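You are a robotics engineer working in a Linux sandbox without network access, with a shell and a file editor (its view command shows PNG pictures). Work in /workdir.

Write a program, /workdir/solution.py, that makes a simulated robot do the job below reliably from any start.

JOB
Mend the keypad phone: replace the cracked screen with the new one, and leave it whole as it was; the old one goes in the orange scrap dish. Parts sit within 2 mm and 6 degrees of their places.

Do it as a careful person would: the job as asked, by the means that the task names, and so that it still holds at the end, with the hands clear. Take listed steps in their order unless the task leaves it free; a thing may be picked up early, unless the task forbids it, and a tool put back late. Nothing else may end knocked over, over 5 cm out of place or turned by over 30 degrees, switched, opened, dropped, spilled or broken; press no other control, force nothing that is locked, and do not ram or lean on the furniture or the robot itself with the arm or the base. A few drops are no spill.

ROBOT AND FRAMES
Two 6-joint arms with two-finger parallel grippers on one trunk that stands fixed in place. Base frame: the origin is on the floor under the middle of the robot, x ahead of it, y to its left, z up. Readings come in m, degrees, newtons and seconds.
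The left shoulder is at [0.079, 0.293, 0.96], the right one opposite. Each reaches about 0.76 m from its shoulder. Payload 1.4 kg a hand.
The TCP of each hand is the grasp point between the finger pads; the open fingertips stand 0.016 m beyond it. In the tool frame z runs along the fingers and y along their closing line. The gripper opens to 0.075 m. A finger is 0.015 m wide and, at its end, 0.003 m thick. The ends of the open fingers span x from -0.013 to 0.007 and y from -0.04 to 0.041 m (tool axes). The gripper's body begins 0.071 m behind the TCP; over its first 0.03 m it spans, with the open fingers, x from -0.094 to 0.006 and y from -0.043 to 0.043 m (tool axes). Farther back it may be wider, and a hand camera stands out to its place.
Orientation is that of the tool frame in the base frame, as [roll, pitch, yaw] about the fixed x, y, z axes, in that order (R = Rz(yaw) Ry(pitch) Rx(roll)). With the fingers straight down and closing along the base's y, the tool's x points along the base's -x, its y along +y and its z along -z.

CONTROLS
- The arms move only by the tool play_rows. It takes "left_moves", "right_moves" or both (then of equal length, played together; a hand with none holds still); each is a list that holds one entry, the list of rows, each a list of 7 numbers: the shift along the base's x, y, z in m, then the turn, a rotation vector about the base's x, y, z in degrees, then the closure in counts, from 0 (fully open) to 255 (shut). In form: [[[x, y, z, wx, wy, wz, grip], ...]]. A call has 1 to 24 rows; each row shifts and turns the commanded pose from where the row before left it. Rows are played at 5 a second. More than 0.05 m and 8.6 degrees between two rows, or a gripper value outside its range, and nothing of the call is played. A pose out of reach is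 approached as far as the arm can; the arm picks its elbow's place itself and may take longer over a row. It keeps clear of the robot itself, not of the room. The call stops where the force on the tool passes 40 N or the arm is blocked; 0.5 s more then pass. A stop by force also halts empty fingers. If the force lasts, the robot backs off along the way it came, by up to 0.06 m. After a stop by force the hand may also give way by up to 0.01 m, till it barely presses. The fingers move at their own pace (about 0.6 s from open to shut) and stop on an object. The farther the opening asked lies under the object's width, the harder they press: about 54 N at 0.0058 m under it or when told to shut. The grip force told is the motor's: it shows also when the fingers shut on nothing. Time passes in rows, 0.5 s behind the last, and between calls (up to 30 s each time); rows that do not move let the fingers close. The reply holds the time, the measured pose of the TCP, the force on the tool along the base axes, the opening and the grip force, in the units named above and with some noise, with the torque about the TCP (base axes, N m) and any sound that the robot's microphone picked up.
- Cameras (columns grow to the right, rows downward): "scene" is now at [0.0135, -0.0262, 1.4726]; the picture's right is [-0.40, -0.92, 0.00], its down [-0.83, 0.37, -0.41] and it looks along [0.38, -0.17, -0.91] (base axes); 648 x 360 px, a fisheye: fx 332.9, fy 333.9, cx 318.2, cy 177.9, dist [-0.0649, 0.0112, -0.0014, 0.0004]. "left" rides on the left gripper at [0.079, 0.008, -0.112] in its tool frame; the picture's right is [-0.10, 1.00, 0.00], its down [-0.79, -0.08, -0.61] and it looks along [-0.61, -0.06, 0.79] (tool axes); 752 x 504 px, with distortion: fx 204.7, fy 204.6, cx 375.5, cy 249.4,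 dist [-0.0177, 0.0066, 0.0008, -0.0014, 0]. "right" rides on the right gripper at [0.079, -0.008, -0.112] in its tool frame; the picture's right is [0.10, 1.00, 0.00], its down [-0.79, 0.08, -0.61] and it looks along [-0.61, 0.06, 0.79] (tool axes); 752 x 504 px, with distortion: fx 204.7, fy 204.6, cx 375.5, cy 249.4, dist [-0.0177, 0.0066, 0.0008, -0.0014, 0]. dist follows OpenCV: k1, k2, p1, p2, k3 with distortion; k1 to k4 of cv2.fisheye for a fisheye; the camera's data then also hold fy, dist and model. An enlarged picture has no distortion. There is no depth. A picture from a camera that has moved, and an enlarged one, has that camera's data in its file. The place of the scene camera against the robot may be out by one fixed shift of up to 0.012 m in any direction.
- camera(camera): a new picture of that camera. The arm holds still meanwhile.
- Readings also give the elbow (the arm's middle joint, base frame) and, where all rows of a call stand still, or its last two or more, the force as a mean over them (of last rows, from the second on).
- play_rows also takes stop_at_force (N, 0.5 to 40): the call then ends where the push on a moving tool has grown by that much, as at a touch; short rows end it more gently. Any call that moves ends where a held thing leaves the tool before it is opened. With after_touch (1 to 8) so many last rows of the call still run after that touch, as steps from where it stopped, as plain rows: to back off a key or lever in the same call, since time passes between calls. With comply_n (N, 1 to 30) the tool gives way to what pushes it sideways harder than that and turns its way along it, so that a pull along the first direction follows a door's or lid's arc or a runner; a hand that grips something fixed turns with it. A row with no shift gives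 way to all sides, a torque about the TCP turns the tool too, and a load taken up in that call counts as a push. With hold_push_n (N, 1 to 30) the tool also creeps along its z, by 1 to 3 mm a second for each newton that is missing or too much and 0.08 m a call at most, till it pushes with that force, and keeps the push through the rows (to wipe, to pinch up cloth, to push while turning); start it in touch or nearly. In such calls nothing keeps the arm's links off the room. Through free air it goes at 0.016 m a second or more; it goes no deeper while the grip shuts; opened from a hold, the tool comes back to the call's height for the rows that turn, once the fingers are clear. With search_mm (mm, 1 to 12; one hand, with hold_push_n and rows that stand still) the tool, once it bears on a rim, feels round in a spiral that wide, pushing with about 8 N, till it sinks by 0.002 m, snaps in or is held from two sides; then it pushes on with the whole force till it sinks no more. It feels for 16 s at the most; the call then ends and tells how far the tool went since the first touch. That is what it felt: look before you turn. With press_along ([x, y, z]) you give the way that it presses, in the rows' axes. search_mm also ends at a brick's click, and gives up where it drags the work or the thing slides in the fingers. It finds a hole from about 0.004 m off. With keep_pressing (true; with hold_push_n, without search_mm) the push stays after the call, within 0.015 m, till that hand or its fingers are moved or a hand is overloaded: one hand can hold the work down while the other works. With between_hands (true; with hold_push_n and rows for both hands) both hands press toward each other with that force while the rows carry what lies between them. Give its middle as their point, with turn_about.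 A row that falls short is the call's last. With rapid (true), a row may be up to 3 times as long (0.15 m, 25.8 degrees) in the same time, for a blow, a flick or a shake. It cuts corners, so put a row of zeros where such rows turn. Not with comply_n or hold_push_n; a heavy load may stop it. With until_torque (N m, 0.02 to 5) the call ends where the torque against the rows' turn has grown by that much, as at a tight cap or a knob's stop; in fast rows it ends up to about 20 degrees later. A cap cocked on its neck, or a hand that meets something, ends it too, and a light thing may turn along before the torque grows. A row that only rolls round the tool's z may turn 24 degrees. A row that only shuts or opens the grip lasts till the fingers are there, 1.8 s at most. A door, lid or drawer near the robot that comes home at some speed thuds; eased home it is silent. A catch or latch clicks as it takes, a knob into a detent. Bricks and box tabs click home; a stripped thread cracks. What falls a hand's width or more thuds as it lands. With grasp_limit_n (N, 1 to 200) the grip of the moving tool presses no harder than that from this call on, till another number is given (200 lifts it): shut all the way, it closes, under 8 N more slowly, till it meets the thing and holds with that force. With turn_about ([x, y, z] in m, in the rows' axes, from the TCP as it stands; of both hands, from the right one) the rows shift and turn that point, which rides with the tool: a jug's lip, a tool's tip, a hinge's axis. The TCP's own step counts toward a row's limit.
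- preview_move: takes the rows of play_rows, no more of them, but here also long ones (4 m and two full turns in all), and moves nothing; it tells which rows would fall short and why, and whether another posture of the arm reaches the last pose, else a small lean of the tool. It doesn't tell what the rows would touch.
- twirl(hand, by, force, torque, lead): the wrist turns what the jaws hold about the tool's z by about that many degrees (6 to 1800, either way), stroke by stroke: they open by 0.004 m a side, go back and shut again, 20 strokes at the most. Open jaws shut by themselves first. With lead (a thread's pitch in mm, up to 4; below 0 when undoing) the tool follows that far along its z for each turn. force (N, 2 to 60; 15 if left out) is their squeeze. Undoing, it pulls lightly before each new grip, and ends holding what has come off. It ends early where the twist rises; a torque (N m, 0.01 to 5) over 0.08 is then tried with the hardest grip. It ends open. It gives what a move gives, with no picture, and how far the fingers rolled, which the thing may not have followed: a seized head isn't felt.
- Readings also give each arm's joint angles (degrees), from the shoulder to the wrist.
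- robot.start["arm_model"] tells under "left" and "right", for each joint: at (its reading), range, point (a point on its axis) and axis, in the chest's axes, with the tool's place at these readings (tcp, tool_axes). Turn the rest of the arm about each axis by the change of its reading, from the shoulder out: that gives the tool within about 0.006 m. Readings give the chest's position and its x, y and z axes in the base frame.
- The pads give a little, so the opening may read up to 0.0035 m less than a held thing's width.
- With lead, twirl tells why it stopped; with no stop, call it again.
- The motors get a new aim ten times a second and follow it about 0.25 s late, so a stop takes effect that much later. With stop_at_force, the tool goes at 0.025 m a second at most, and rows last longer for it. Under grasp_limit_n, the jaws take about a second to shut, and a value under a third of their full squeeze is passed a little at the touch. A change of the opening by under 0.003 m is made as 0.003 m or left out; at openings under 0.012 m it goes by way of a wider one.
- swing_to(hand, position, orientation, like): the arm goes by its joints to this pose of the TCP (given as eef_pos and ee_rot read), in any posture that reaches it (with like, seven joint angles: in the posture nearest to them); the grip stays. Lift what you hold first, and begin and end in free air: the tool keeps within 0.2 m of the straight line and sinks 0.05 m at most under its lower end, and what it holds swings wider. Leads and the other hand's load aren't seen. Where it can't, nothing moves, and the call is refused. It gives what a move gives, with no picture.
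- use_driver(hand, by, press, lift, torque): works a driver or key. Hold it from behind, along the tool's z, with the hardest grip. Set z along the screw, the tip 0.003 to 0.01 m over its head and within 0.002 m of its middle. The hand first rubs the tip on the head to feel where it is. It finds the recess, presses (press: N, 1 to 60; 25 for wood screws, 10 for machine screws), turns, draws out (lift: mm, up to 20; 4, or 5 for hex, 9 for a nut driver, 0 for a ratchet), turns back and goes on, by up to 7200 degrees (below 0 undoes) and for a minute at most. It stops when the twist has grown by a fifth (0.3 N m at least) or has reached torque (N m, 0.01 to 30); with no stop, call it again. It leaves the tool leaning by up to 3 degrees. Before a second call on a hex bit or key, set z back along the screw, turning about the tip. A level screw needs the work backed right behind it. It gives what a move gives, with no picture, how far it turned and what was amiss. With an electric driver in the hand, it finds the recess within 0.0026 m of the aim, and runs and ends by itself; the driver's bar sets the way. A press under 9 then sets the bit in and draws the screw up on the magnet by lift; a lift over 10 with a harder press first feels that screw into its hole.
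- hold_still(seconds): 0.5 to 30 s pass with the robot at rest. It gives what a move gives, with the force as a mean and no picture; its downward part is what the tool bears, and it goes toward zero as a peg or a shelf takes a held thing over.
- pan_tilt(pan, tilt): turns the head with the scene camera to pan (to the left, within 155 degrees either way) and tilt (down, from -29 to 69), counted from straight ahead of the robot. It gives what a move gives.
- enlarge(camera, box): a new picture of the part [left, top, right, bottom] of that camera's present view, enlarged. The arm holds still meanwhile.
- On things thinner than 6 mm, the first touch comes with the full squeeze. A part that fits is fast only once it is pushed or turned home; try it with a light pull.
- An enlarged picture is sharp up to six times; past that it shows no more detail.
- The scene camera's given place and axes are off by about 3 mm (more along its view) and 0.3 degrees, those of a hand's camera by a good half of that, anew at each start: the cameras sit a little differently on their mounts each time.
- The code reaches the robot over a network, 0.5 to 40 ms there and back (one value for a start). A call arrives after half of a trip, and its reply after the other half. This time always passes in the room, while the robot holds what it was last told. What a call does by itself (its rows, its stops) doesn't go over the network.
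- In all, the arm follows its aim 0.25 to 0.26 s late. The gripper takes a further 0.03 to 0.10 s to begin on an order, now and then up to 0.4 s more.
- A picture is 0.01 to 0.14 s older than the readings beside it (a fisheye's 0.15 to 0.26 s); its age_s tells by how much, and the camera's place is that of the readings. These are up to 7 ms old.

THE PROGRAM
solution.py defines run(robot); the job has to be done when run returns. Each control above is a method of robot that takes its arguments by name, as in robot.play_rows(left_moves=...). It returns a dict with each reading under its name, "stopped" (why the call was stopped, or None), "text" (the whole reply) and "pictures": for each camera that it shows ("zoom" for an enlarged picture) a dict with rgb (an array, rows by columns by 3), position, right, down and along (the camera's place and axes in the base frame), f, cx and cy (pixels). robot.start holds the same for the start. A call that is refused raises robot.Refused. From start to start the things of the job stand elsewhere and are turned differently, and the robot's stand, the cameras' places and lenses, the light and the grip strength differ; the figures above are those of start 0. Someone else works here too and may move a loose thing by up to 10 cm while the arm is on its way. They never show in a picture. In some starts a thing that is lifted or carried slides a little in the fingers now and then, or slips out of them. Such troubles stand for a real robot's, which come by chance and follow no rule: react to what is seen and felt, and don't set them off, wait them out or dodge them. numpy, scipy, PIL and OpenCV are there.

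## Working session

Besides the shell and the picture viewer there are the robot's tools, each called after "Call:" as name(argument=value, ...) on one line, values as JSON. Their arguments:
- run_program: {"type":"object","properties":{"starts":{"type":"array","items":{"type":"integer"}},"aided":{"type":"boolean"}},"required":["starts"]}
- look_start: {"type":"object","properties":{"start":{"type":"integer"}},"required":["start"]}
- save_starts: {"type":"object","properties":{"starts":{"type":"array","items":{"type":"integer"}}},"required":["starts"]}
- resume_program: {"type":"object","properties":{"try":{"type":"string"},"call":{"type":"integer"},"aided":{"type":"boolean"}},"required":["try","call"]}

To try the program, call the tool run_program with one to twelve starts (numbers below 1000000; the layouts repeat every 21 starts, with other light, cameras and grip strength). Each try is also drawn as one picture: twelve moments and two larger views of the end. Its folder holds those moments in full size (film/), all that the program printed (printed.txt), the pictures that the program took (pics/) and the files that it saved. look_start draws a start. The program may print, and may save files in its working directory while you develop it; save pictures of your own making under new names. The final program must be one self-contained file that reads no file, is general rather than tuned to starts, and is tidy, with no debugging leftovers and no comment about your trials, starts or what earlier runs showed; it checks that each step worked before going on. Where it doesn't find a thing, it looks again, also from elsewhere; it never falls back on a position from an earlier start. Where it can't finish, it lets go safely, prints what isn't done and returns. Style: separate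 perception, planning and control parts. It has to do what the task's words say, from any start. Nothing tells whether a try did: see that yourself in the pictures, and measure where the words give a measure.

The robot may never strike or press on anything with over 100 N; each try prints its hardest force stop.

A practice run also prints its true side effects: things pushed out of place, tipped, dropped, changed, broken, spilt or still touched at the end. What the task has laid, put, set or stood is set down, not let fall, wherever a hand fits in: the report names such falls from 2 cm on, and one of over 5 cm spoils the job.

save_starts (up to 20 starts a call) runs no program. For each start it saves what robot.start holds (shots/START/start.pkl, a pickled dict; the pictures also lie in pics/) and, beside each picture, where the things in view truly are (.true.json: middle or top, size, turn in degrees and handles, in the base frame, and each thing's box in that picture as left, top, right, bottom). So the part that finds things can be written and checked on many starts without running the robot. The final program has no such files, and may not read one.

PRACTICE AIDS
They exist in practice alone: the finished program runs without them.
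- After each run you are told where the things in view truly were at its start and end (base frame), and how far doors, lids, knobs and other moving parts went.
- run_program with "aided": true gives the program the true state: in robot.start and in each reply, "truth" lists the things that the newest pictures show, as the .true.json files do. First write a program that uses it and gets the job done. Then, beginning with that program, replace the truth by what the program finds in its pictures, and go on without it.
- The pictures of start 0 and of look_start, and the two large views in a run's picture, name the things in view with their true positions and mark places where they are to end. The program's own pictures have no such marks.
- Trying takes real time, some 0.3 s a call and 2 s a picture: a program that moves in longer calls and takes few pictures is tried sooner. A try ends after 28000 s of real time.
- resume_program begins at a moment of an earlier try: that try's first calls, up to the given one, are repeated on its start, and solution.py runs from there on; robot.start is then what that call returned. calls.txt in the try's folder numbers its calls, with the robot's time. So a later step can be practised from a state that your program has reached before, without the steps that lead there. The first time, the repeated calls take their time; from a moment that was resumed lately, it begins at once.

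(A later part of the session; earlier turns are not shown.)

```bash
cd /workdir; cat src/c_perception.py src/d_bench.py
```

```text
# ======================================================================================
# Perception: fitting shapes to pictures
# ======================================================================================

FIXED = (1e-3,) * 6
LOOSE = (3, 3, 2, 2, 2, 3)


@dataclass(eq=False)
class Thing:
    """A shape at a pose: in the base frame or, while it is held, in the hand's frame."""
    name: str
    shape: Shape
    pose: np.ndarray
    slack: tuple = LOOSE    # how far the pose may be off, along and about its own axes
    held: bool = False
    match: float = 0.0      # the share of its visible edges that the last picture confirmed


class View:
    """An undistorted picture in Lab colours, with the parts that the fingers hide marked."""

    def __init__(self, picture):
        lab = cv2.cvtColor(picture["rgb"].astype(np.float32) / 255, cv2.COLOR_RGB2Lab)
        self.lab = cv2.GaussianBlur(lab, (0, 0), 0.8)
        self.f = picture["f"]
        self.centre = np.array([picture["cx"], picture["cy"]])
        self.clear = np.zeros(lab.shape[:2], np.uint8)
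        self.clear[6:-6, 6:-6] = 1

    def pixels(self, points):
        return self.f * points[..., :2] / np.maximum(points[..., 2:], 1) + self.centre

    def hide(self, points):
        hull = cv2.convexHull(np.round(self.pixels(points)).astype(np.int32))
        cv2.fillConvexPoly(self.clear, hull, 0)

    def shows(self, points):
        size = np.array(self.clear.shape[::-1])
        column, row = np.clip(self.pixels(points), 0, size - 1).astype(int).T
        return (self.clear[row, column] > 0) & (points[:, 2] > 20)

    def from_above(self, image, T, half, cell):
        """The image as it falls on the xy plane of T (camera frame), `half` cells to each side."""
        lens = np.array([[self.f, 0, self.centre[0]], [0, self.f, self.centre[1]], [0, 0, 1]])
        corner = apply(T, (-half * cell, -half * cell, 0))
        mapping = lens @ np.column_stack([T[:3, 0] * cell, T[:3, 1] * cell, corner])
        return cv2.warpPerspective(image, mapping, (2 * half + 1,) * 2,
                                   flags=cv2.INTER_LINEAR | cv2.WARP_INVERSE_MAP)


def camera_pose(picture):
    axes = np.column_stack([picture["right"], picture["down"], picture["along"]])
    return pose(Rotation.from_matrix(axes).as_matrix(), 1000 * np.array(picture["position"]))


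def hidden_by(shape, T, points, margin):
    """Which of the points (camera frame) lie behind the solids of a shape at T."""
    local = apply(inverse(T), points)[:, None]
    rays = unit(inverse(T)[:3, 3] - local)
    rays[np.abs(rays) < 1e-9] = 1e-9
    low = (shape.solids[:, :, 0] - margin - local) / rays
    high = (shape.solids[:, :, 1] + margin - local) / rays
    enter, leave = np.minimum(low, high).max(axis=2), np.maximum(low, high).min(axis=2)
    return (leave > np.maximum(enter, 1.2 if margin > 0 else 0)).any(axis=1)


def edge_points(shape, T, counts):
    """Evenly spread points of the edges that the shape does not hide itself, and their edges."""
    edge = np.repeat(np.arange(len(counts)), counts)
    share = np.concatenate([(np.arange(n) + 0.5) / n for n in counts])
    points = shape.start[edge] + share[:, None] * (shape.end - shape.start)[edge]
    facing = np.sign(((points - inverse(T)[:3, 3]) * shape.inward[edge]).sum(axis=1))
    keep = ~hidden_by(shape, T, apply(T, points), -0.35) & (facing * shape.facing[edge] >= 0)
    return points[keep], edge[keep]


def rise(change, hint):
    """How strongly a change of colour runs the way of the hint; without a hint any way counts."""
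    along = np.maximum((change * hint).sum(axis=-1), 0)
    return np.where(hint.any(axis=-1), along, np.linalg.norm(change, axis=-1))


class Trace:
    """The steps of colour that a picture has across the visible edges of one shape."""

    def __init__(self, view, shape, T, others, reach):
        self.view, self.reach = view, reach
        spans = view.pixels(apply(T, shape.end)) - view.pixels(apply(T, shape.start))
        counts = np.clip(np.linalg.norm(spans, axis=1) / 9, 1, 60).astype(int)
        points, edge = edge_points(shape, T, counts)
        keep = view.shows(apply(T, points))
        for other, where in others:
            keep &= ~hidden_by(other, where, apply(T, points), 0.4)
        self.points, edge = points[keep], edge[keep]
        self.crosswise = np.abs(shape.inward[edge, 0]) > 0.5
        if not keep.any():
            return
        self.base = view.pixels(apply(T, self.points))
        along = unit(spans[edge])
        across = along[:, ::-1] * (-1, 1)
        inside = view.pixels(apply(T, self.points + 0.1 * shape.inward[edge])) - self.base
        self.across = across * np.sign((inside * across).sum(axis=1, keepdims=True))

        steps = np.arange(-reach - 2, reach + 2.01, 0.5)
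        line = self.base[:, None] + steps[None, :, None] * self.across[:, None]
        profile = np.mean([cv2.remap(view.lab, (line + k * along[:, None]).astype(np.float32), None,
                                     cv2.INTER_LINEAR, borderMode=cv2.BORDER_REPLICATE)
                           for k in (-3, -1.5, 0, 1.5, 3)], axis=0)
        strength = rise(profile[:, 2:] - profile[:, :-2], shape.hint[edge][:, None])
        before, here, after = strength[:, :-2], strength[:, 1:-1], strength[:, 2:]
        peak = (here >= before) & (here > after) & (here > 1.0)
        vertex = steps[2:-2] + 0.25 * (before - after) / np.minimum(before - 2 * here + after, -1e-6)
        self.places, self.strength = np.where(peak, vertex, 0), np.where(peak, here, 0)

    def compare(self, T):
        """With the shape at T: each point's miss in pixels, its weight, and its pixels per mm."""
        points = apply(T, self.points)
        place = ((self.view.pixels(points) - self.base) * self.across).sum(axis=1)
        misses = self.places - place[:, None]
        merit = self.strength * np.exp(-0.5 * (misses / (self.reach / 1.5)) ** 2)
        best = np.arange(len(points)), merit.argmax(axis=1)
        weight = np.minimum(self.strength[best] / 4, 1) / (1 + (misses[best] / (self.reach / 5)) ** 2)
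        depthwise = -(self.across * points[:, :2]).sum(axis=1) / points[:, 2]
        slope = np.column_stack([self.across, depthwise]) * self.view.f / points[:, 2:]
        return misses[best], weight, slope

    def match(self, T):
        """The share of the points that lie on an edge; lengthwise and crosswise edges count alike."""
        miss, weight, _ = self.compare(T)
        hit = (weight > 0) / (1 + (miss / 1.35) ** 4)
        shares = [(hit[group].sum() + 0.5) / (group.sum() + 2) for group in (self.crosswise, ~self.crosswise)]
        return float(np.sqrt(np.prod(shares)))


def adjust(view, shape, guess, slack, others, reaches=(14, 9, 6, 4, 3)):
    """The pose near a guess at which a shape fits the picture best, and its match (camera frame)."""
    T, stiffness = guess, 1 / np.square(slack)
    for reach in reaches:
        trace = Trace(view, shape, T, others, reach)
        if not len(trace.points):
            return T, 0.0
        for _ in range(4):
            miss, weight, slope = trace.compare(T)
            slope = slope @ T[:3, :3]
            rows = np.hstack([slope, np.radians(np.cross(trace.points, slope))])
            weighted = rows.T * weight / (0.5 * reach) ** 2
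            pull = weighted @ miss - stiffness * offset_from(guess, T)
            T = T @ twist(np.linalg.solve(weighted @ rows + np.diag(stiffness), pull))
    return T, trace.match(T)


def adjust_thoroughly(view, shape, guess, slack, others):
    """Adjust from several poses: edges that lie close together are easily taken for each other."""
    def best_of(trials):
        fits = [best] + [adjust(view, shape, T, slack, others, (6, 4, 3)) for T in trials]
        return max(fits, key=lambda fit: fit[1] - 0.03 * np.linalg.norm(offset_from(guess, fit[0]) / slack))

    best = adjust(view, shape, guess, slack, others)
    ray = unit(best[0][:3, 3])
    best = best_of([guess] + [flat(*size * ray) @ best[0] for size in (-1.5, 1.5)])
    if best[1] < 0.87:
        across = 1.3 * unit(np.cross(ray, best[0][:3, 1]))
        best = best_of([flat(*shift * across) @ best[0] @ twist((0, 0, 0, 0, pitch * 100 / shape.radius, 0))
                        for shift, pitch in itertools.product(range(-2, 3), repeat=2) if abs(shift * pitch) < 3])
    return best


def candidates(view, camera, shape, guess, span, cell, turns=(0,), lifts=(0,), count=1):
    """The likeliest poses of a shape that is slid, turned and lifted about a guess."""
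    reach, border = int(span / cell), int(shape.radius / cell) + 2
    size = 2 * reach + 1
    per_cell = view.f * cell / np.linalg.norm(guess[:3, 3] - camera[:3, 3])
    image = cv2.GaussianBlur(view.lab, (0, 0), 0.6 * per_cell)
    counts = np.ceil(np.linalg.norm(shape.end - shape.start, axis=1) / 9).astype(int)
    found = []
    for lift, turn in itertools.product(lifts, turns):
        trial = guess @ flat(z=lift, yaw=turn)
        T = inverse(camera) @ trial
        points, edges = edge_points(shape, T, counts)
        total = np.zeros((size, size), np.float32)
        for height in np.unique(points[:, 2]):
            plane = (T @ flat(z=height), reach + border, cell)
            top = view.from_above(image, *plane)
            unseen = cv2.erode(view.from_above(view.clear, *plane), None) == 0
            slopes = [cv2.Sobel(top, -1, *order, scale=1 / 8) for order in ((1, 0), (0, 1))]
            for edge in np.unique(edges[points[:, 2] == height]):
                change = cv2.addWeighted(slopes[0], shape.inward[edge, 0], slopes[1], shape.inward[edge, 1], 0)
                hint = shape.hint[edge].astype(np.float32)
                score = np.maximum(change @ hint, 0) if hint.any() else np.linalg.norm(change, axis=2)
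                score /= score + 2
                score[unseen] = 0.3
                for x, y in np.round(points[edges == edge, :2] / cell).astype(int) + border:
                    total += score[y:y + size, x:x + size]
        for _ in range(count):
            _, best, _, (x, y) = cv2.minMaxLoc(total)
            found.append((best / max(len(points), 1), trial @ flat((x - reach) * cell, (y - reach) * cell)))
            cv2.circle(total, (x, y), int(10 / cell), 0, -1)
    distinct = []
    for _, T in sorted(found, key=lambda item: -item[0]):
        if len(distinct) < count and not any(within(offset_from(other, T), (8, 8, 60, 90, 90, 15)) for other in distinct):
            distinct.append(T)
    return distinct


# ======================================================================================
# Perception: what lies where on the bench
# ======================================================================================

SEEN = 0.6          # the share of a thing's edges that a picture has to confirm
REST_HEIGHTS = (0, 4, 8, 14, 31)    # table, mat or dish, the vise's plate, the mat's blocks, the phone
MAP_HALF, MAP_CELL = 130, 2.0


def box_around(points, lens, smallest):
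    """The part of a camera's picture that covers points given in its frame."""
    slope = np.hypot(points[:, 0], points[:, 1]) / np.maximum(points[:, 2], 1)
    spread = np.arctan(slope) if lens["model"] == "fisheye" else slope
    pixels = lens["f"] * unit(points[:, :2]) * np.c_[spread] + (lens["cx"], lens["cy"])
    size = np.array(lens["rgb"].shape[1::-1])
    low, high = np.clip([pixels.min(axis=0), pixels.max(axis=0)], 0, size - 1)
    half = np.minimum(np.maximum((high - low) / 2, smallest / 2), size / 2 - 1)
    middle = np.clip((low + high) / 2, half, size - 1 - half)
    return [int(value) for value in np.r_[middle - half, middle + half]]


def square(T, span):
    return apply(T, list(itertools.product((-span, span), (-span, span), (0,))))


class Shot:
    """One picture, with the pose of what carried the camera and the camera's mount on it."""

    def __init__(self, view, carrier, mount=np.eye(4)):
        self.view, self.carrier, self.mount = view, carrier, mount

    @property
    def camera(self):
        return self.carrier @ self.mount

    def camera_for(self, thing):
        """The camera's pose in the frame in which the thing's pose is given."""
        return self.mount if thing.held else self.camera

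    def seen(self, thing):
        return inverse(self.camera_for(thing)) @ thing.pose

    def fit(self, thing, others=(), method=adjust):
        """A copy of the thing at the pose that fits the picture; the others may hide parts of it."""
        hiding = [(other.shape, self.seen(other)) for other in others]
        T, match = method(self.view, thing.shape, self.seen(thing), thing.slack, hiding)
        return replace(thing, pose=self.camera_for(thing) @ T, match=match)

    def refine(self, thing, others=()):
        return self.fit(thing, others, adjust_thoroughly)

    def find(self, thing, span, cell, turns, lifts, count=3, others=()):
        """Fitted copies of a thing at its pose and at the likeliest poses around, the best first."""
        trials = candidates(self.view, self.camera_for(thing), thing.shape, thing.pose, span, cell, turns, lifts, count)
        fits = [self.fit(replace(thing, pose=T), others) for T in [thing.pose] + trials]
        return sorted(fits, key=lambda fit: -fit.match)


class Cameras:
    def __init__(self, robot):
        self.robot, self.lenses = robot, dict(robot.start["pictures"])

    def turn_head(self, pan, tilt):
        self.robot.pan_tilt(pan=pan, tilt=tilt)
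        self.lenses["scene"] = self.robot.camera(camera="scene")["pictures"]["scene"]

    def from_head(self, points):
        lens = self.lenses["scene"]
        box = box_around(apply(inverse(camera_pose(lens)), points), lens, 100)
        picture = self.robot.enlarge(camera="scene", box=box)["pictures"]["zoom"]
        return Shot(View(picture), camera_pose(picture))

    def from_hand(self, arm, points, hide_hand=True):
        box = box_around(apply(inverse(arm.hand @ arm.mount), points), self.lenses[arm.side], 120)
        view = View(self.robot.enlarge(camera=arm.side, box=box)["pictures"]["zoom"])
        for hull in hand_hulls(arm.opening) if hide_hand else ():
            view.hide(apply(inverse(arm.mount), hull))
        return Shot(view, arm.hand, arm.mount)


def is_cracked(shot, screen):
    """Cracks show as fine bright lines in the otherwise smooth glass."""
    plane = (shot.seen(screen) @ flat(z=4), 50, 0.25)
    glass = shot.view.from_above(shot.view.lab[..., 0].copy(), *plane)
    lines = (glass - cv2.medianBlur(cv2.GaussianBlur(glass, (0, 0), 2), 5)) > 4
    return lines[shot.view.from_above(shot.view.clear, *plane) > 0].mean() > 0.02


def open_table(shot, vise, half, cell):
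    """A map, about the vise, of the bare table top: smooth ground that borders on the vise."""
    plane = (inverse(shot.camera) @ vise, half, cell)
    top = cv2.GaussianBlur(shot.view.from_above(shot.view.lab, *plane), (0, 0), 1.0)
    slope = np.linalg.norm([cv2.Sobel(top, -1, *order, scale=1 / 8) for order in ((1, 0), (0, 1))], axis=(0, 3))
    smooth = (slope < 1.8) & (shot.view.from_above(shot.view.clear, *plane) > 0)
    labels = cv2.connectedComponents(smooth.astype(np.uint8), connectivity=4)[1]
    y, x = np.abs(np.mgrid[-half:half + 1, -half:half + 1]) * cell
    beyond_vise = np.maximum(x - VISE.solids[0, 0, 1], y - VISE.solids[0, 1, 1])
    around = labels[(beyond_vise > 8) & (beyond_vise < 25) & smooth]
    table = (labels == np.bincount(around).argmax()).astype(np.uint8)
    return cv2.morphologyEx(table, cv2.MORPH_CLOSE, np.ones((5, 5), np.uint8))


class Lost(Exception):
    """A thing is not where it was expected."""

    def __init__(self, name):
        super().__init__(f"the {name} is not where it was expected")
        self.name = name


class Bench:
    """What is known about the things; every look brings it up to date."""

    WORK_AREA = flat(480, 50, 750)
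    HEAD_POSES = ((10, 58), (-20, 55), (35, 55), (0, 40))

    def __init__(self, robot):
        self.cameras = Cameras(robot)
        self.vise, self.table, self.things = None, None, {}
        self.seated = ["cracked screen", "frame", "cover"]

    def phone(self, under=None):
        """The vise with the phone's uppermost layer, as far as that shows under a given part."""
        shape = VISE
        if under is None or not PARTS[under].snaps:
            if "frame" not in self.seated:
                shape = shape.joined(BOARD, (0, 0, 0))
            for name in self.seated[-1:]:
                shape = shape.joined(PARTS[name].shape, PARTS[name].seat[:3, 3])
        return Thing("phone", shape, self.vise, (8, 8, 8, 4, 4, 4))

    def survey(self):
        """Find the phone, the mat, the dish and the new screen with the head's camera."""
        wanted = [Thing("mat", MAT, None), Thing("dish", DISH, None), Thing("new screen", SCREEN, None)]
        for head in self.HEAD_POSES:
            self.cameras.turn_head(*head)
            shot = self.cameras.from_head(square(self.WORK_AREA if self.vise is None else self.vise, 300))
            if self.vise is None and not self.find_phone(shot):
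                continue
            wanted = [thing for thing in wanted if not self.scan(shot, replace(thing, pose=self.vise), 290, 1.5)]
            if not wanted:
                return
        raise Lost("phone" if self.vise is None else wanted[0].name)

    def find_phone(self, shot):
        guess = Thing("phone", VISE.joined(COVER, PARTS["cover"].seat[:3, 3]), self.WORK_AREA, (9, 9, 30, .3, .3, 9))
        for turns, lifts in ((range(-6, 7, 6), (-25, 0, 25)), (range(-42, 43, 6), range(-100, 101, 25))):
            phone = shot.find(guess, 280, 2, turns, lifts)[0]
            if phone.match > SEEN:
                phone = self.cameras.from_head(square(phone.pose, 90)).find(phone, 10, 1, (0,), (-10, 0, 10), 1)[0]
                self.vise = levelled(phone.pose)
                self.table = open_table(shot, self.vise, MAP_HALF, MAP_CELL)
                for name in self.seated:
                    self.things[name] = Thing(name, PARTS[name].shape, self.vise @ PARTS[name].seat)
                return True
        return False

    def scan(self, shot, thing, span, cell):
        """Search a wide picture for a thing that lies flat; tells whether it is there."""
        guess = replace(thing, pose=flat(*thing.pose[:2, 3], self.vise[2, 3], yaw_of(thing.pose)),
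                        slack=(9, 9, 2, 1, 1, 9))
        step = int(np.clip(300 / thing.shape.radius, 3, 9))
        half_turn = 180 if thing.name in ("frame", "cover") else 90
        lifts = REST_HEIGHTS if thing.name in PARTS else (0,)
        twins = [other for other in self.things.values() if other.shape is thing.shape and other.name != thing.name]
        for fit in shot.find(guess, span, cell, range(-half_turn, half_turn, step), lifts, 4):
            if fit.match > SEEN and all(np.linalg.norm(offset_from(twin.pose, fit.pose)[:2]) > 20 for twin in twins):
                self.things[thing.name] = replace(fit, slack=LOOSE)
                return True
        return False

    def calibrate(self, arm):
        """Measure, against a plain background, where the hand's camera sits over the fingertips."""
        mounts = []
        for opening in (60, 46, 32):
            arm.jaws(opening)
            fingers = Thing("fingers", finger_shape(arm.opening), np.eye(4), (2, 2, 2, .2, .2, .2), held=True)
            corners = itertools.product((-3, 25), (-45, 45), (-5, 45))
            fit = self.cameras.from_hand(arm, apply(arm.hand, list(corners)), hide_hand=False).fit(fingers)
            if fit.match > 0.5:
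                mounts.append(offset_from(arm.mount, inverse(fit.pose) @ arm.mount))
        if not mounts:
            raise Lost("fingers")
        arm.mount = arm.mount @ twist(np.median(mounts, axis=0))

    def follow(self, shot, name):
        """Bring the pose of a held part up to date."""
        part, others = self.things[name], [self.phone(name)]
        fit = shot.refine(part, others)
        if fit.match < max(min(part.match - 0.1, 0.75), SEEN):
            fit = shot.refine(shot.find(fit, 20, 0.7, (0,), (-3, 0), 2, others)[0], others)
        if fit.match < 0.4:
            raise Lost(name)
        self.things[name] = fit
        return [fit]

    def sight_grip(self, arm, name):
        """A part as it is seen to lie between the jaws that have just closed on it."""
        thing = self.things[name]
        x, _, z, _, pitch, _ = offset_from(arm.hand, thing.pose)
        shot = self.cameras.from_hand(arm, apply(thing.pose, thing.shape.corners * 1.3))
        gripped = replace(thing, pose=twist((x, 0, z, 0, pitch, 0)), held=True)
        return shot.refine(gripped, [Thing("board", BOARD, self.vise)])

    def sight_load(self, arm, name):
        points = apply(arm.hand @ self.things[name].pose, self.things[name].shape.corners * 1.3)
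        self.follow(self.cameras.from_hand(arm, points), name)

    def sight_phone(self, arm, held=None, span=0, close_up=None):
        """Look at the phone, which tells where the hand truly is, and at what the hand holds."""
        points = square(self.vise, 75 + span) if span > 20 else self.view_of_seat(close_up)
        if held:
            points = np.r_[points, apply(arm.hand @ self.things[held].pose, self.things[held].shape.corners * 1.3)]
        shot = self.cameras.from_hand(arm, points)
        self.place_hand(arm, shot, self.phone(held), span, self.follow(shot, held) if held else [])
        return shot

    def view_of_seat(self, name):
        """The points that a picture has to cover to show how a part lies in the phone."""
        if name and PARTS[name].shape is SCREEN:
            return square(self.vise @ PARTS[name].seat, 36)
        return apply(self.vise, VISE.corners)

    def place_hand(self, arm, shot, phone, span, others):
        """The vise is fixed, so where a picture shows it tells where the hand truly is."""
        fit = None if span else shot.refine(phone, others)
        if span or fit.match < SEEN:
            span = max(span, 12)
            turns, lifts = np.linspace(-0.2, 0.2, 3) * span, np.linspace(-0.4, 0.4, 5) * span
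            fit = shot.refine(shot.find(phone, span, 1.0 + span / 60, turns, lifts, 3, others)[0], others)
        if fit.match < 0.45:
            raise Lost("phone")
        arm.correct(self.vise @ inverse(fit.pose) @ arm.hand)
        shot.carrier = arm.hand

    def take_as_seated(self, arm, name):
        """Check that a part lies flat in its seat and, if so, count it to the phone."""
        seat = self.vise @ PARTS[name].seat
        part = replace(self.things[name], pose=seat)
        shot, phone = self.cameras.from_hand(arm, self.view_of_seat(name)), self.phone(name)
        self.place_hand(arm, shot, phone, 0, [part])
        part = shot.refine(part, [phone])
        if part.match < 0.8:
            part = shot.refine(shot.find(part, 8, 1, (0,), (0, 3), 2, [phone])[0], [phone])
        self.things[name] = part
        log("seated", name, part.match, offset_from(seat, part.pose))
        if part.match > 0.5 and within(offset_from(seat, part.pose), (1.5, 1.2, 1.5, 2.5, 2, 1.5)):
            self.seated.append(name)
        return name in self.seated

    def in_dish(self, name):
        return within(offset_from(self.things["dish"].pose @ DISH_FLOOR, self.things[name].pose)[:3], (24, 20, 7))

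    def sight(self, arm, name, held=None, span=14):
        """Look closely at a thing near its known place."""
        thing = self.things[name]
        if name in self.seated:
            shot = self.sight_phone(arm, held, span, None if span else name)
            seated = replace(thing, pose=self.vise @ PARTS[name].seat, slack=(.5, .5, .1, .1, .1, .5))
            fit = shot.fit(seated, [Thing("board", BOARD, self.vise)])
        else:
            points = square(thing.pose, thing.shape.radius + span)
            shot = self.cameras.from_hand(arm, np.r_[points, square(arm.hand, 30)])
            others = self.follow(shot, held) if held else []
            fit = None if span else shot.refine(thing, others)
            if span or fit.match < SEEN:
                span = max(span, 8)
                fit = shot.find(thing, span, 1, (-5, 0, 5), np.linspace(-0.8, 0.8, 7) * span, 3, others)[0]
                fit = shot.refine(fit, others)
            if fit.match < 0.5 or name == "new screen" and is_cracked(shot, fit):
                raise Lost(name)
        self.things[name] = replace(fit, slack=LOOSE)
        return shot
```

```bash
cd /workdir; cat src/e_planning.py src/f_control.py
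```

```text
# ======================================================================================
# Planning: grips, heights and places
# ======================================================================================

STEEPEST = 30       # the most that the fingers may lean toward the robot
CLEARANCE = 9       # over the phone's top, for all that is carried


def leaning(lean):
    return twist((0, 0, 0, 0, -lean, 0))


def elbow_at(chain, hand):
    """How far an arm's elbow is bent at a pose; 0 if that is out of reach or at a joint's limit."""
    angles, miss = chain.solve(hand, chain.zero)
    return angles[2] if miss < 0.5 and np.all((angles > chain.low + 5) & (angles < chain.high - 5)) else 0


def least_bend(chain, places, lean):
    return min(elbow_at(chain, raised(place, height) @ leaning(lean)) for place in places for height in (0, 25))


def best_lean(chain, places):
    """The smallest lean that keeps the elbow well bent at all places: a stretched arm trembles."""
    for lean in range(4, STEEPEST, 2):
        if least_bend(chain, places, lean) > 72:
            return lean
    return STEEPEST


def reaches(chain, places):
    return least_bend(chain, places, best_lean(chain, places)) > 42


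def grip_on(part, lean):
    """The hand's pose in the frame of a part."""
    return flat(part.heel, 0, np.mean(part.bite)) @ leaning(lean)


def with_lean(chain, place):
    """The hand's pose at a place, leaning as far as the arm needs it to."""
    return place @ leaning(best_lean(chain, [place]))


def carrying_height(bench):
    return bench.vise[2, 3] + bench.phone().shape.corners[:, 2].max() + CLEARANCE


def free_places(bench, name, yaws):
    """Places on the bare table with room for a part and the fingers, the handiest first."""
    free = bench.table.copy()
    for thing in bench.things.values():
        if thing.name != name and not thing.held:
            cells = apply(inverse(bench.vise) @ thing.pose, thing.shape.corners)[:, :2] / MAP_CELL + MAP_HALF
            cv2.fillConvexPoly(free, cv2.convexHull(np.round(cells).astype(np.int32)), 0)
    room = cv2.distanceTransform(np.pad(free[1:-1, 1:-1], 1), cv2.DIST_L2, 3) * MAP_CELL
    length, width = PARTS[name].shape.solids[0, :2, 1]
    points = [(x, y, 0) for x in np.linspace(-length, length, 9) for y in (-width, 0, width)]
    points += [(x, y, 0) for x in (-5, 15) for y in (-width - 10, width + 10)]
    places = []
    for x, y, yaw in itertools.product(range(-180, 61, 6), range(-180, 181, 6), yaws):
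        place = flat(x, y, 0, yaw)
        column, row = np.clip(apply(place, points)[:, :2] / MAP_CELL + MAP_HALF, 0, 2 * MAP_HALF).astype(int).T
        margin = room[row, column].min()
        if margin > 3:
            places.append((min(margin, 16) - 0.06 * np.hypot(x, y) - 0.01 * abs(yaw), bench.vise @ place))
    return [place for _, place in sorted(places, key=lambda item: -item[0])]


def spot_in_dish(chain, dish):
    """The handiest pose for a screen in the dish's frame, or None if the arm reaches none."""
    spots = [DISH_FLOOR @ flat(yaw=side + turn) for side in (0, 90, 180, 270) for turn in (-15, 0, 15)]
    spots = [spot for spot in spots if abs(yaw_of(dish @ spot)) < 75 and reaches(chain, [dish @ spot])]
    return max(spots, key=lambda spot: least_bend(chain, [dish @ spot], STEEPEST), default=None)


# ======================================================================================
# Control: one soft arm
# ======================================================================================

# The hand's frame: x ahead, z up along the fingers, the origin midway between the fingertips' heels.
HAND_IN_TOOL = pose(np.diag([-1.0, 1, -1]), (5.5, 0, 15.5))
WIDEST = 75.0


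def tool_pose(reply, side):
    rotation = Rotation.from_euler("xyz", reply[f"{side}_ee_rot"], degrees=True).as_matrix()
    return pose(rotation, 1000 * np.array(reply[f"{side}_eef_pos"]))


class Chain:
    """The kinematics of an arm."""

    def __init__(self, start, side):
        model = start["arm_model"][side]
        chest = pose(np.array(start["chest axes"]).T, 1000 * np.array(start["chest position"]))
        self.used = np.linalg.norm(model["axis"], axis=1) > 0.5
        self.zero = np.array(model["at"])[self.used]
        self.low, self.high = np.array(model["range"])[self.used].T
        self.points = apply(chest, 1000 * np.array(model["point"])[self.used])
        self.axes = unit(np.array(model["axis"])[self.used] @ chest[:3, :3].T)
        tool = chest @ pose(np.array(model["tool_axes"]).T, 1000 * np.array(model["tcp"]))
        self.home = pose(Rotation.from_matrix(tool[:3, :3]).as_matrix(), tool[:3, 3]) @ HAND_IN_TOOL
        self.shift = np.zeros(3)

    def forward(self, angles, tip=np.eye(4)):
        """The pose of a frame that rides with the hand, and its motion per degree of each joint."""
        T, points, axes = np.eye(4), [], []
        for axis, point, angle in zip(self.axes, self.points, angles - self.zero):
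            points.append(apply(T, point))
            axes.append(T[:3, :3] @ axis)
            rotation = rotation_by(axis * angle)
            T = T @ pose(rotation, point - rotation @ point)
        T = T @ self.home @ tip
        jacobian = np.hstack([np.radians(np.cross(axes, T[:3, 3] - points)), axes]).T
        return pose(T[:3, :3], T[:3, 3] + self.shift), jacobian

    def solve(self, goal, angles):
        """The joint angles that bring the hand nearest to a pose, and by how much they miss it."""
        weights = np.array([1, 1, 1, 3, 3, 3])
        for _ in range(50):
            T, jacobian = self.forward(angles)
            miss, jacobian = difference(goal, T) * weights, jacobian * weights[:, None]
            if np.linalg.norm(miss) < 0.005:
                break
            step = np.linalg.solve(jacobian.T @ jacobian + 0.02 * np.eye(6), jacobian.T @ miss)
            angles = np.clip(angles + np.clip(step, -15, 15), self.low, self.high)
        return angles, np.linalg.norm(miss)


class Friction:
    """Learns by how much each joint's aim must lead it: a steady part and one with the motion."""

    def __init__(self):
        self.lead = np.column_stack([np.zeros(6), (0.27, 0.33, 0.15, 0.15, 0.25, 0.12)])
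        self.doubt = np.tile(np.diag([0.3, 0.08]) ** 2, (6, 1, 1))

    def ahead(self, way):
        return self.lead[:, 0] + self.lead[:, 1] * way

    def forget(self):
        self.doubt[:, 0, 0] += 0.5

    def learn(self, way, lead, travel):
        scatter = np.array([0.08, 0.16, 0.4, 0.3, 0.1, 0.1]) * (1 + min(travel, 10) / 10)
        self.doubt[:, 0, 0] += (0.1 * scatter) ** 2 + 0.002 * travel
        for joint in np.flatnonzero(way):
            row = np.array([1, way[joint]])
            spread = self.doubt[joint] @ row
            gain = spread / (row @ spread + scatter[joint] ** 2)
            self.lead[joint] += gain * np.clip(lead[joint] - row @ self.lead[joint], -1, 1)
            self.doubt[joint] -= np.outer(gain, spread)


class Interrupted(Exception):
    """The robot ended a move early."""


class Arm:
    """Moves a hand by its joints, making up for their offsets, play, friction and softness."""

    PLAY = np.array([0.13, 0, 0, 0, 0.05, 0.03])
    SCATTER = np.array([0.05, 0.07, 0.13, 0.12, 0.07, 0.06])
    STIFFNESS = np.radians([80e3, 80e3, 80e3, 30e3, 20e3, 20e3]) * np.radians(1)
    DOUBT = np.array([2, 2, 2, 2, 2, 2, 6, 6, 6]) ** 2     # of the joints' offsets and the base's shift

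    def __init__(self, robot, side):
        self.robot, self.side = robot, side
        self.chain, self.friction = Chain(robot.start, side), Friction()
        hand = tool_pose(robot.start, side) @ HAND_IN_TOOL
        self.mount = inverse(hand) @ camera_pose(robot.start["pictures"][side])
        self.offset, self.play = np.zeros(6), np.zeros(6)
        self.motors = self.chain.zero
        self.read(robot.start)
        self.aim, self.unsent = self.motors, np.zeros(6)
        self.grip, self.heard = 255 * max(0.0, 1 - self.opening / WIDEST), ""

    @property
    def angles(self):
        return self.motors - self.play + self.offset

    @property
    def hand(self):
        return self.chain.forward(self.angles)[0]

    def read(self, reply):
        angles = np.array(reply[f"{self.side}_joint angles"])[self.chain.used]
        motors, _ = self.chain.solve(flat(*self.chain.shift) @ tool_pose(reply, self.side) @ HAND_IN_TOOL, angles)
        self.play = np.clip(self.play + motors - self.motors, -self.PLAY, self.PLAY)
        self.motors, self.opening = motors, 1000 * reply[f"{self.side}_opening"]

    def correct(self, hand):
        """Take the pose at which a picture shows the hand as the true one."""
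        for _ in range(4):
            T, jacobian = self.chain.forward(self.angles)
            effect = np.hstack([jacobian, np.eye(6, 3)])
            spread = effect * self.DOUBT
            change = spread.T @ np.linalg.solve(spread @ effect.T, difference(hand, T))
            self.offset, self.chain.shift = self.offset + change[:6], self.chain.shift + change[6:]

    def error(self, goal, tip):
        return offset_from(goal, self.hand @ tip)

    def rows_to(self, aims):
        """Rows that lead through the aims. The robot takes them in steps of 0.1 mm and 0.01 degrees."""
        tools = [self.chain.forward(aim, inverse(HAND_IN_TOOL))[0] for aim in [self.aim, *aims]]
        rows = []
        for before, after in zip(tools, tools[1:]):
            motion = difference(after, before)
            count = 1 + int(max(np.linalg.norm(motion[:3]) / 45, np.linalg.norm(motion[3:]) / 8))
            for _ in range(count):
                due = self.unsent + motion / count
                step = np.r_[due[:3].round(1), due[3:].round(2)]
                self.unsent = due - step
                rows.append([*(step[:3] / 1000).tolist(), *step[3:].tolist(), float(self.grip)])
        return rows

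    def play_aims(self, aims, **options):
        """Command the joint angles one after the other, as a rule in one row each."""
        rows = self.rows_to(aims)
        for first in range(0, len(rows), 24):
            reply = self.robot.play_rows(**{f"{self.side}_moves": [rows[first:first + 24]]}, **options)
            self.read(reply)
            self.heard += str(reply.get("heard", ""))
            if reply["stopped"] or "out of reach" in reply["text"]:
                self.aim = self.slack_aim()
                self.friction.forget()
                raise Interrupted(reply["stopped"] or "out of reach")
        self.aim = aims[-1]

    def glide(self, path, lead, way, speed):
        """Follow a path of joint angles, given by its share from 0 to 1, and come to a soft stop."""
        def aim(share):
            return path(share) - self.offset + lead - 0.2 * way * (1 - share)

        motion = difference(self.chain.forward(aim(1))[0], self.chain.forward(aim(0))[0])
        seconds = max(np.linalg.norm(motion[:3]) / speed, np.linalg.norm(motion[3:]) / 30)
        times = np.linspace(0, 1, max(7, int(9 * seconds) + 2))[1:]
        self.play_aims([aim(1 - (1 - t) ** 3 * (1 + 3 * t)) for t in times])

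    def move(self, goal, speed=100):
        """Take the hand to a pose in a straight line."""
        start, origin = self.angles, self.hand
        motion = difference(goal, origin)
        knots = [start]
        for share in np.linspace(0, 1, int(np.linalg.norm(motion) / 20) + 2)[1:]:
            angles, miss = self.chain.solve(moved(origin, motion * share), knots[-1])
            if miss > 2:
                raise Interrupted("out of reach")
            knots.append(angles)
        knots = np.array(knots)
        way = np.sign(np.round(knots[-1] - knots[-2], 1))
        shares = np.linspace(0, 1, len(knots))
        self.glide(lambda share: np.array([np.interp(share, shares, joint) for joint in knots.T]),
                   self.friction.ahead(way), way, speed)
        self.friction.learn(way, self.aim - self.motors + self.play, np.abs(knots[-1] - start).max())

    def correction(self, goal, tip, tolerance):
        """A small change of only those joints that gain more than their scatter costs."""
        T, jacobian = self.chain.forward(self.angles, tip)
        weights = np.kron(np.eye(2), goal[:3, :3].T) / np.reshape(tolerance, (6, 1))
        miss, jacobian = weights @ difference(goal, T), weights @ jacobian
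        options = []
        for chosen in map(np.array, itertools.product((0, 1), repeat=6)):
            used = jacobian * chosen
            change = np.linalg.solve(used.T @ used + 0.02 * np.eye(6), used.T @ miss)
            cost = np.sum((miss - used @ change) ** 2) + 0.5 * np.sum((used * self.SCATTER) ** 2)
            options.append((cost if chosen.any() else np.inf, change))
        return min(options, key=lambda option: option[0])[1]

    def nudge(self, goal, tip, tolerance):
        change = self.correction(goal, tip, tolerance)
        start, way = self.angles, np.sign(change)
        self.glide(lambda share: start + share * change, self.friction.ahead(way), way, 30)
        self.friction.learn(way, self.aim - self.motors + self.play, np.abs(change).max())

    def creep(self, goal, tip, tolerance):
        """Go so slowly that the arm's own tremor lets a part find its way into its place."""
        change = self.correction(goal, tip, tolerance)
        start = self.angles - self.offset + self.friction.ahead(np.clip(change / 0.2, -1, 1))
        self.play_aims([start + share * change for share in np.linspace(0, 1, 24)])

    def settle(self, goal, tip, tolerance, tries=4):
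        """Nudge, by the motors' readings, until a frame of the hand is at its goal."""
        for _ in range(tries):
            self.nudge(goal, tip, tolerance)
            if within(self.error(goal, tip), tolerance):
                break

    def bearing(self, goal, tip, down, sideways=(0, 0)):
        """The aim with which a frame of the hand, held up at its goal, pushes with a force."""
        force = np.r_[sideways, -down]
        angles = self.chain.solve(goal @ inverse(tip), self.angles)[0]
        lever = unit(force) @ self.chain.forward(angles, tip)[1][:3]
        give = np.linalg.norm(force) * lever / self.STIFFNESS
        return angles - self.offset + self.friction.ahead(np.tanh(lever)) + give

    def shift_aim(self, aim, speed=25):
        motion = difference(self.chain.forward(aim)[0], self.chain.forward(self.aim)[0])
        rows = 2 + int(5 * np.linalg.norm(motion) / speed)
        self.play_aims(np.linspace(self.aim, aim, rows + 1)[1:])

    def slack_aim(self):
        """The aim at which the joints rest where they are, without any pull."""
        return self.motors - self.play + self.friction.ahead(0)

    def relax(self):
        self.shift_aim(self.slack_aim(), 60)

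    def jaws(self, opening, force=200):
        self.grip = 255 * float(np.clip(1 - opening / WIDEST, 0, 1))
        self.play_aims([self.aim], grasp_limit_n=force)
```

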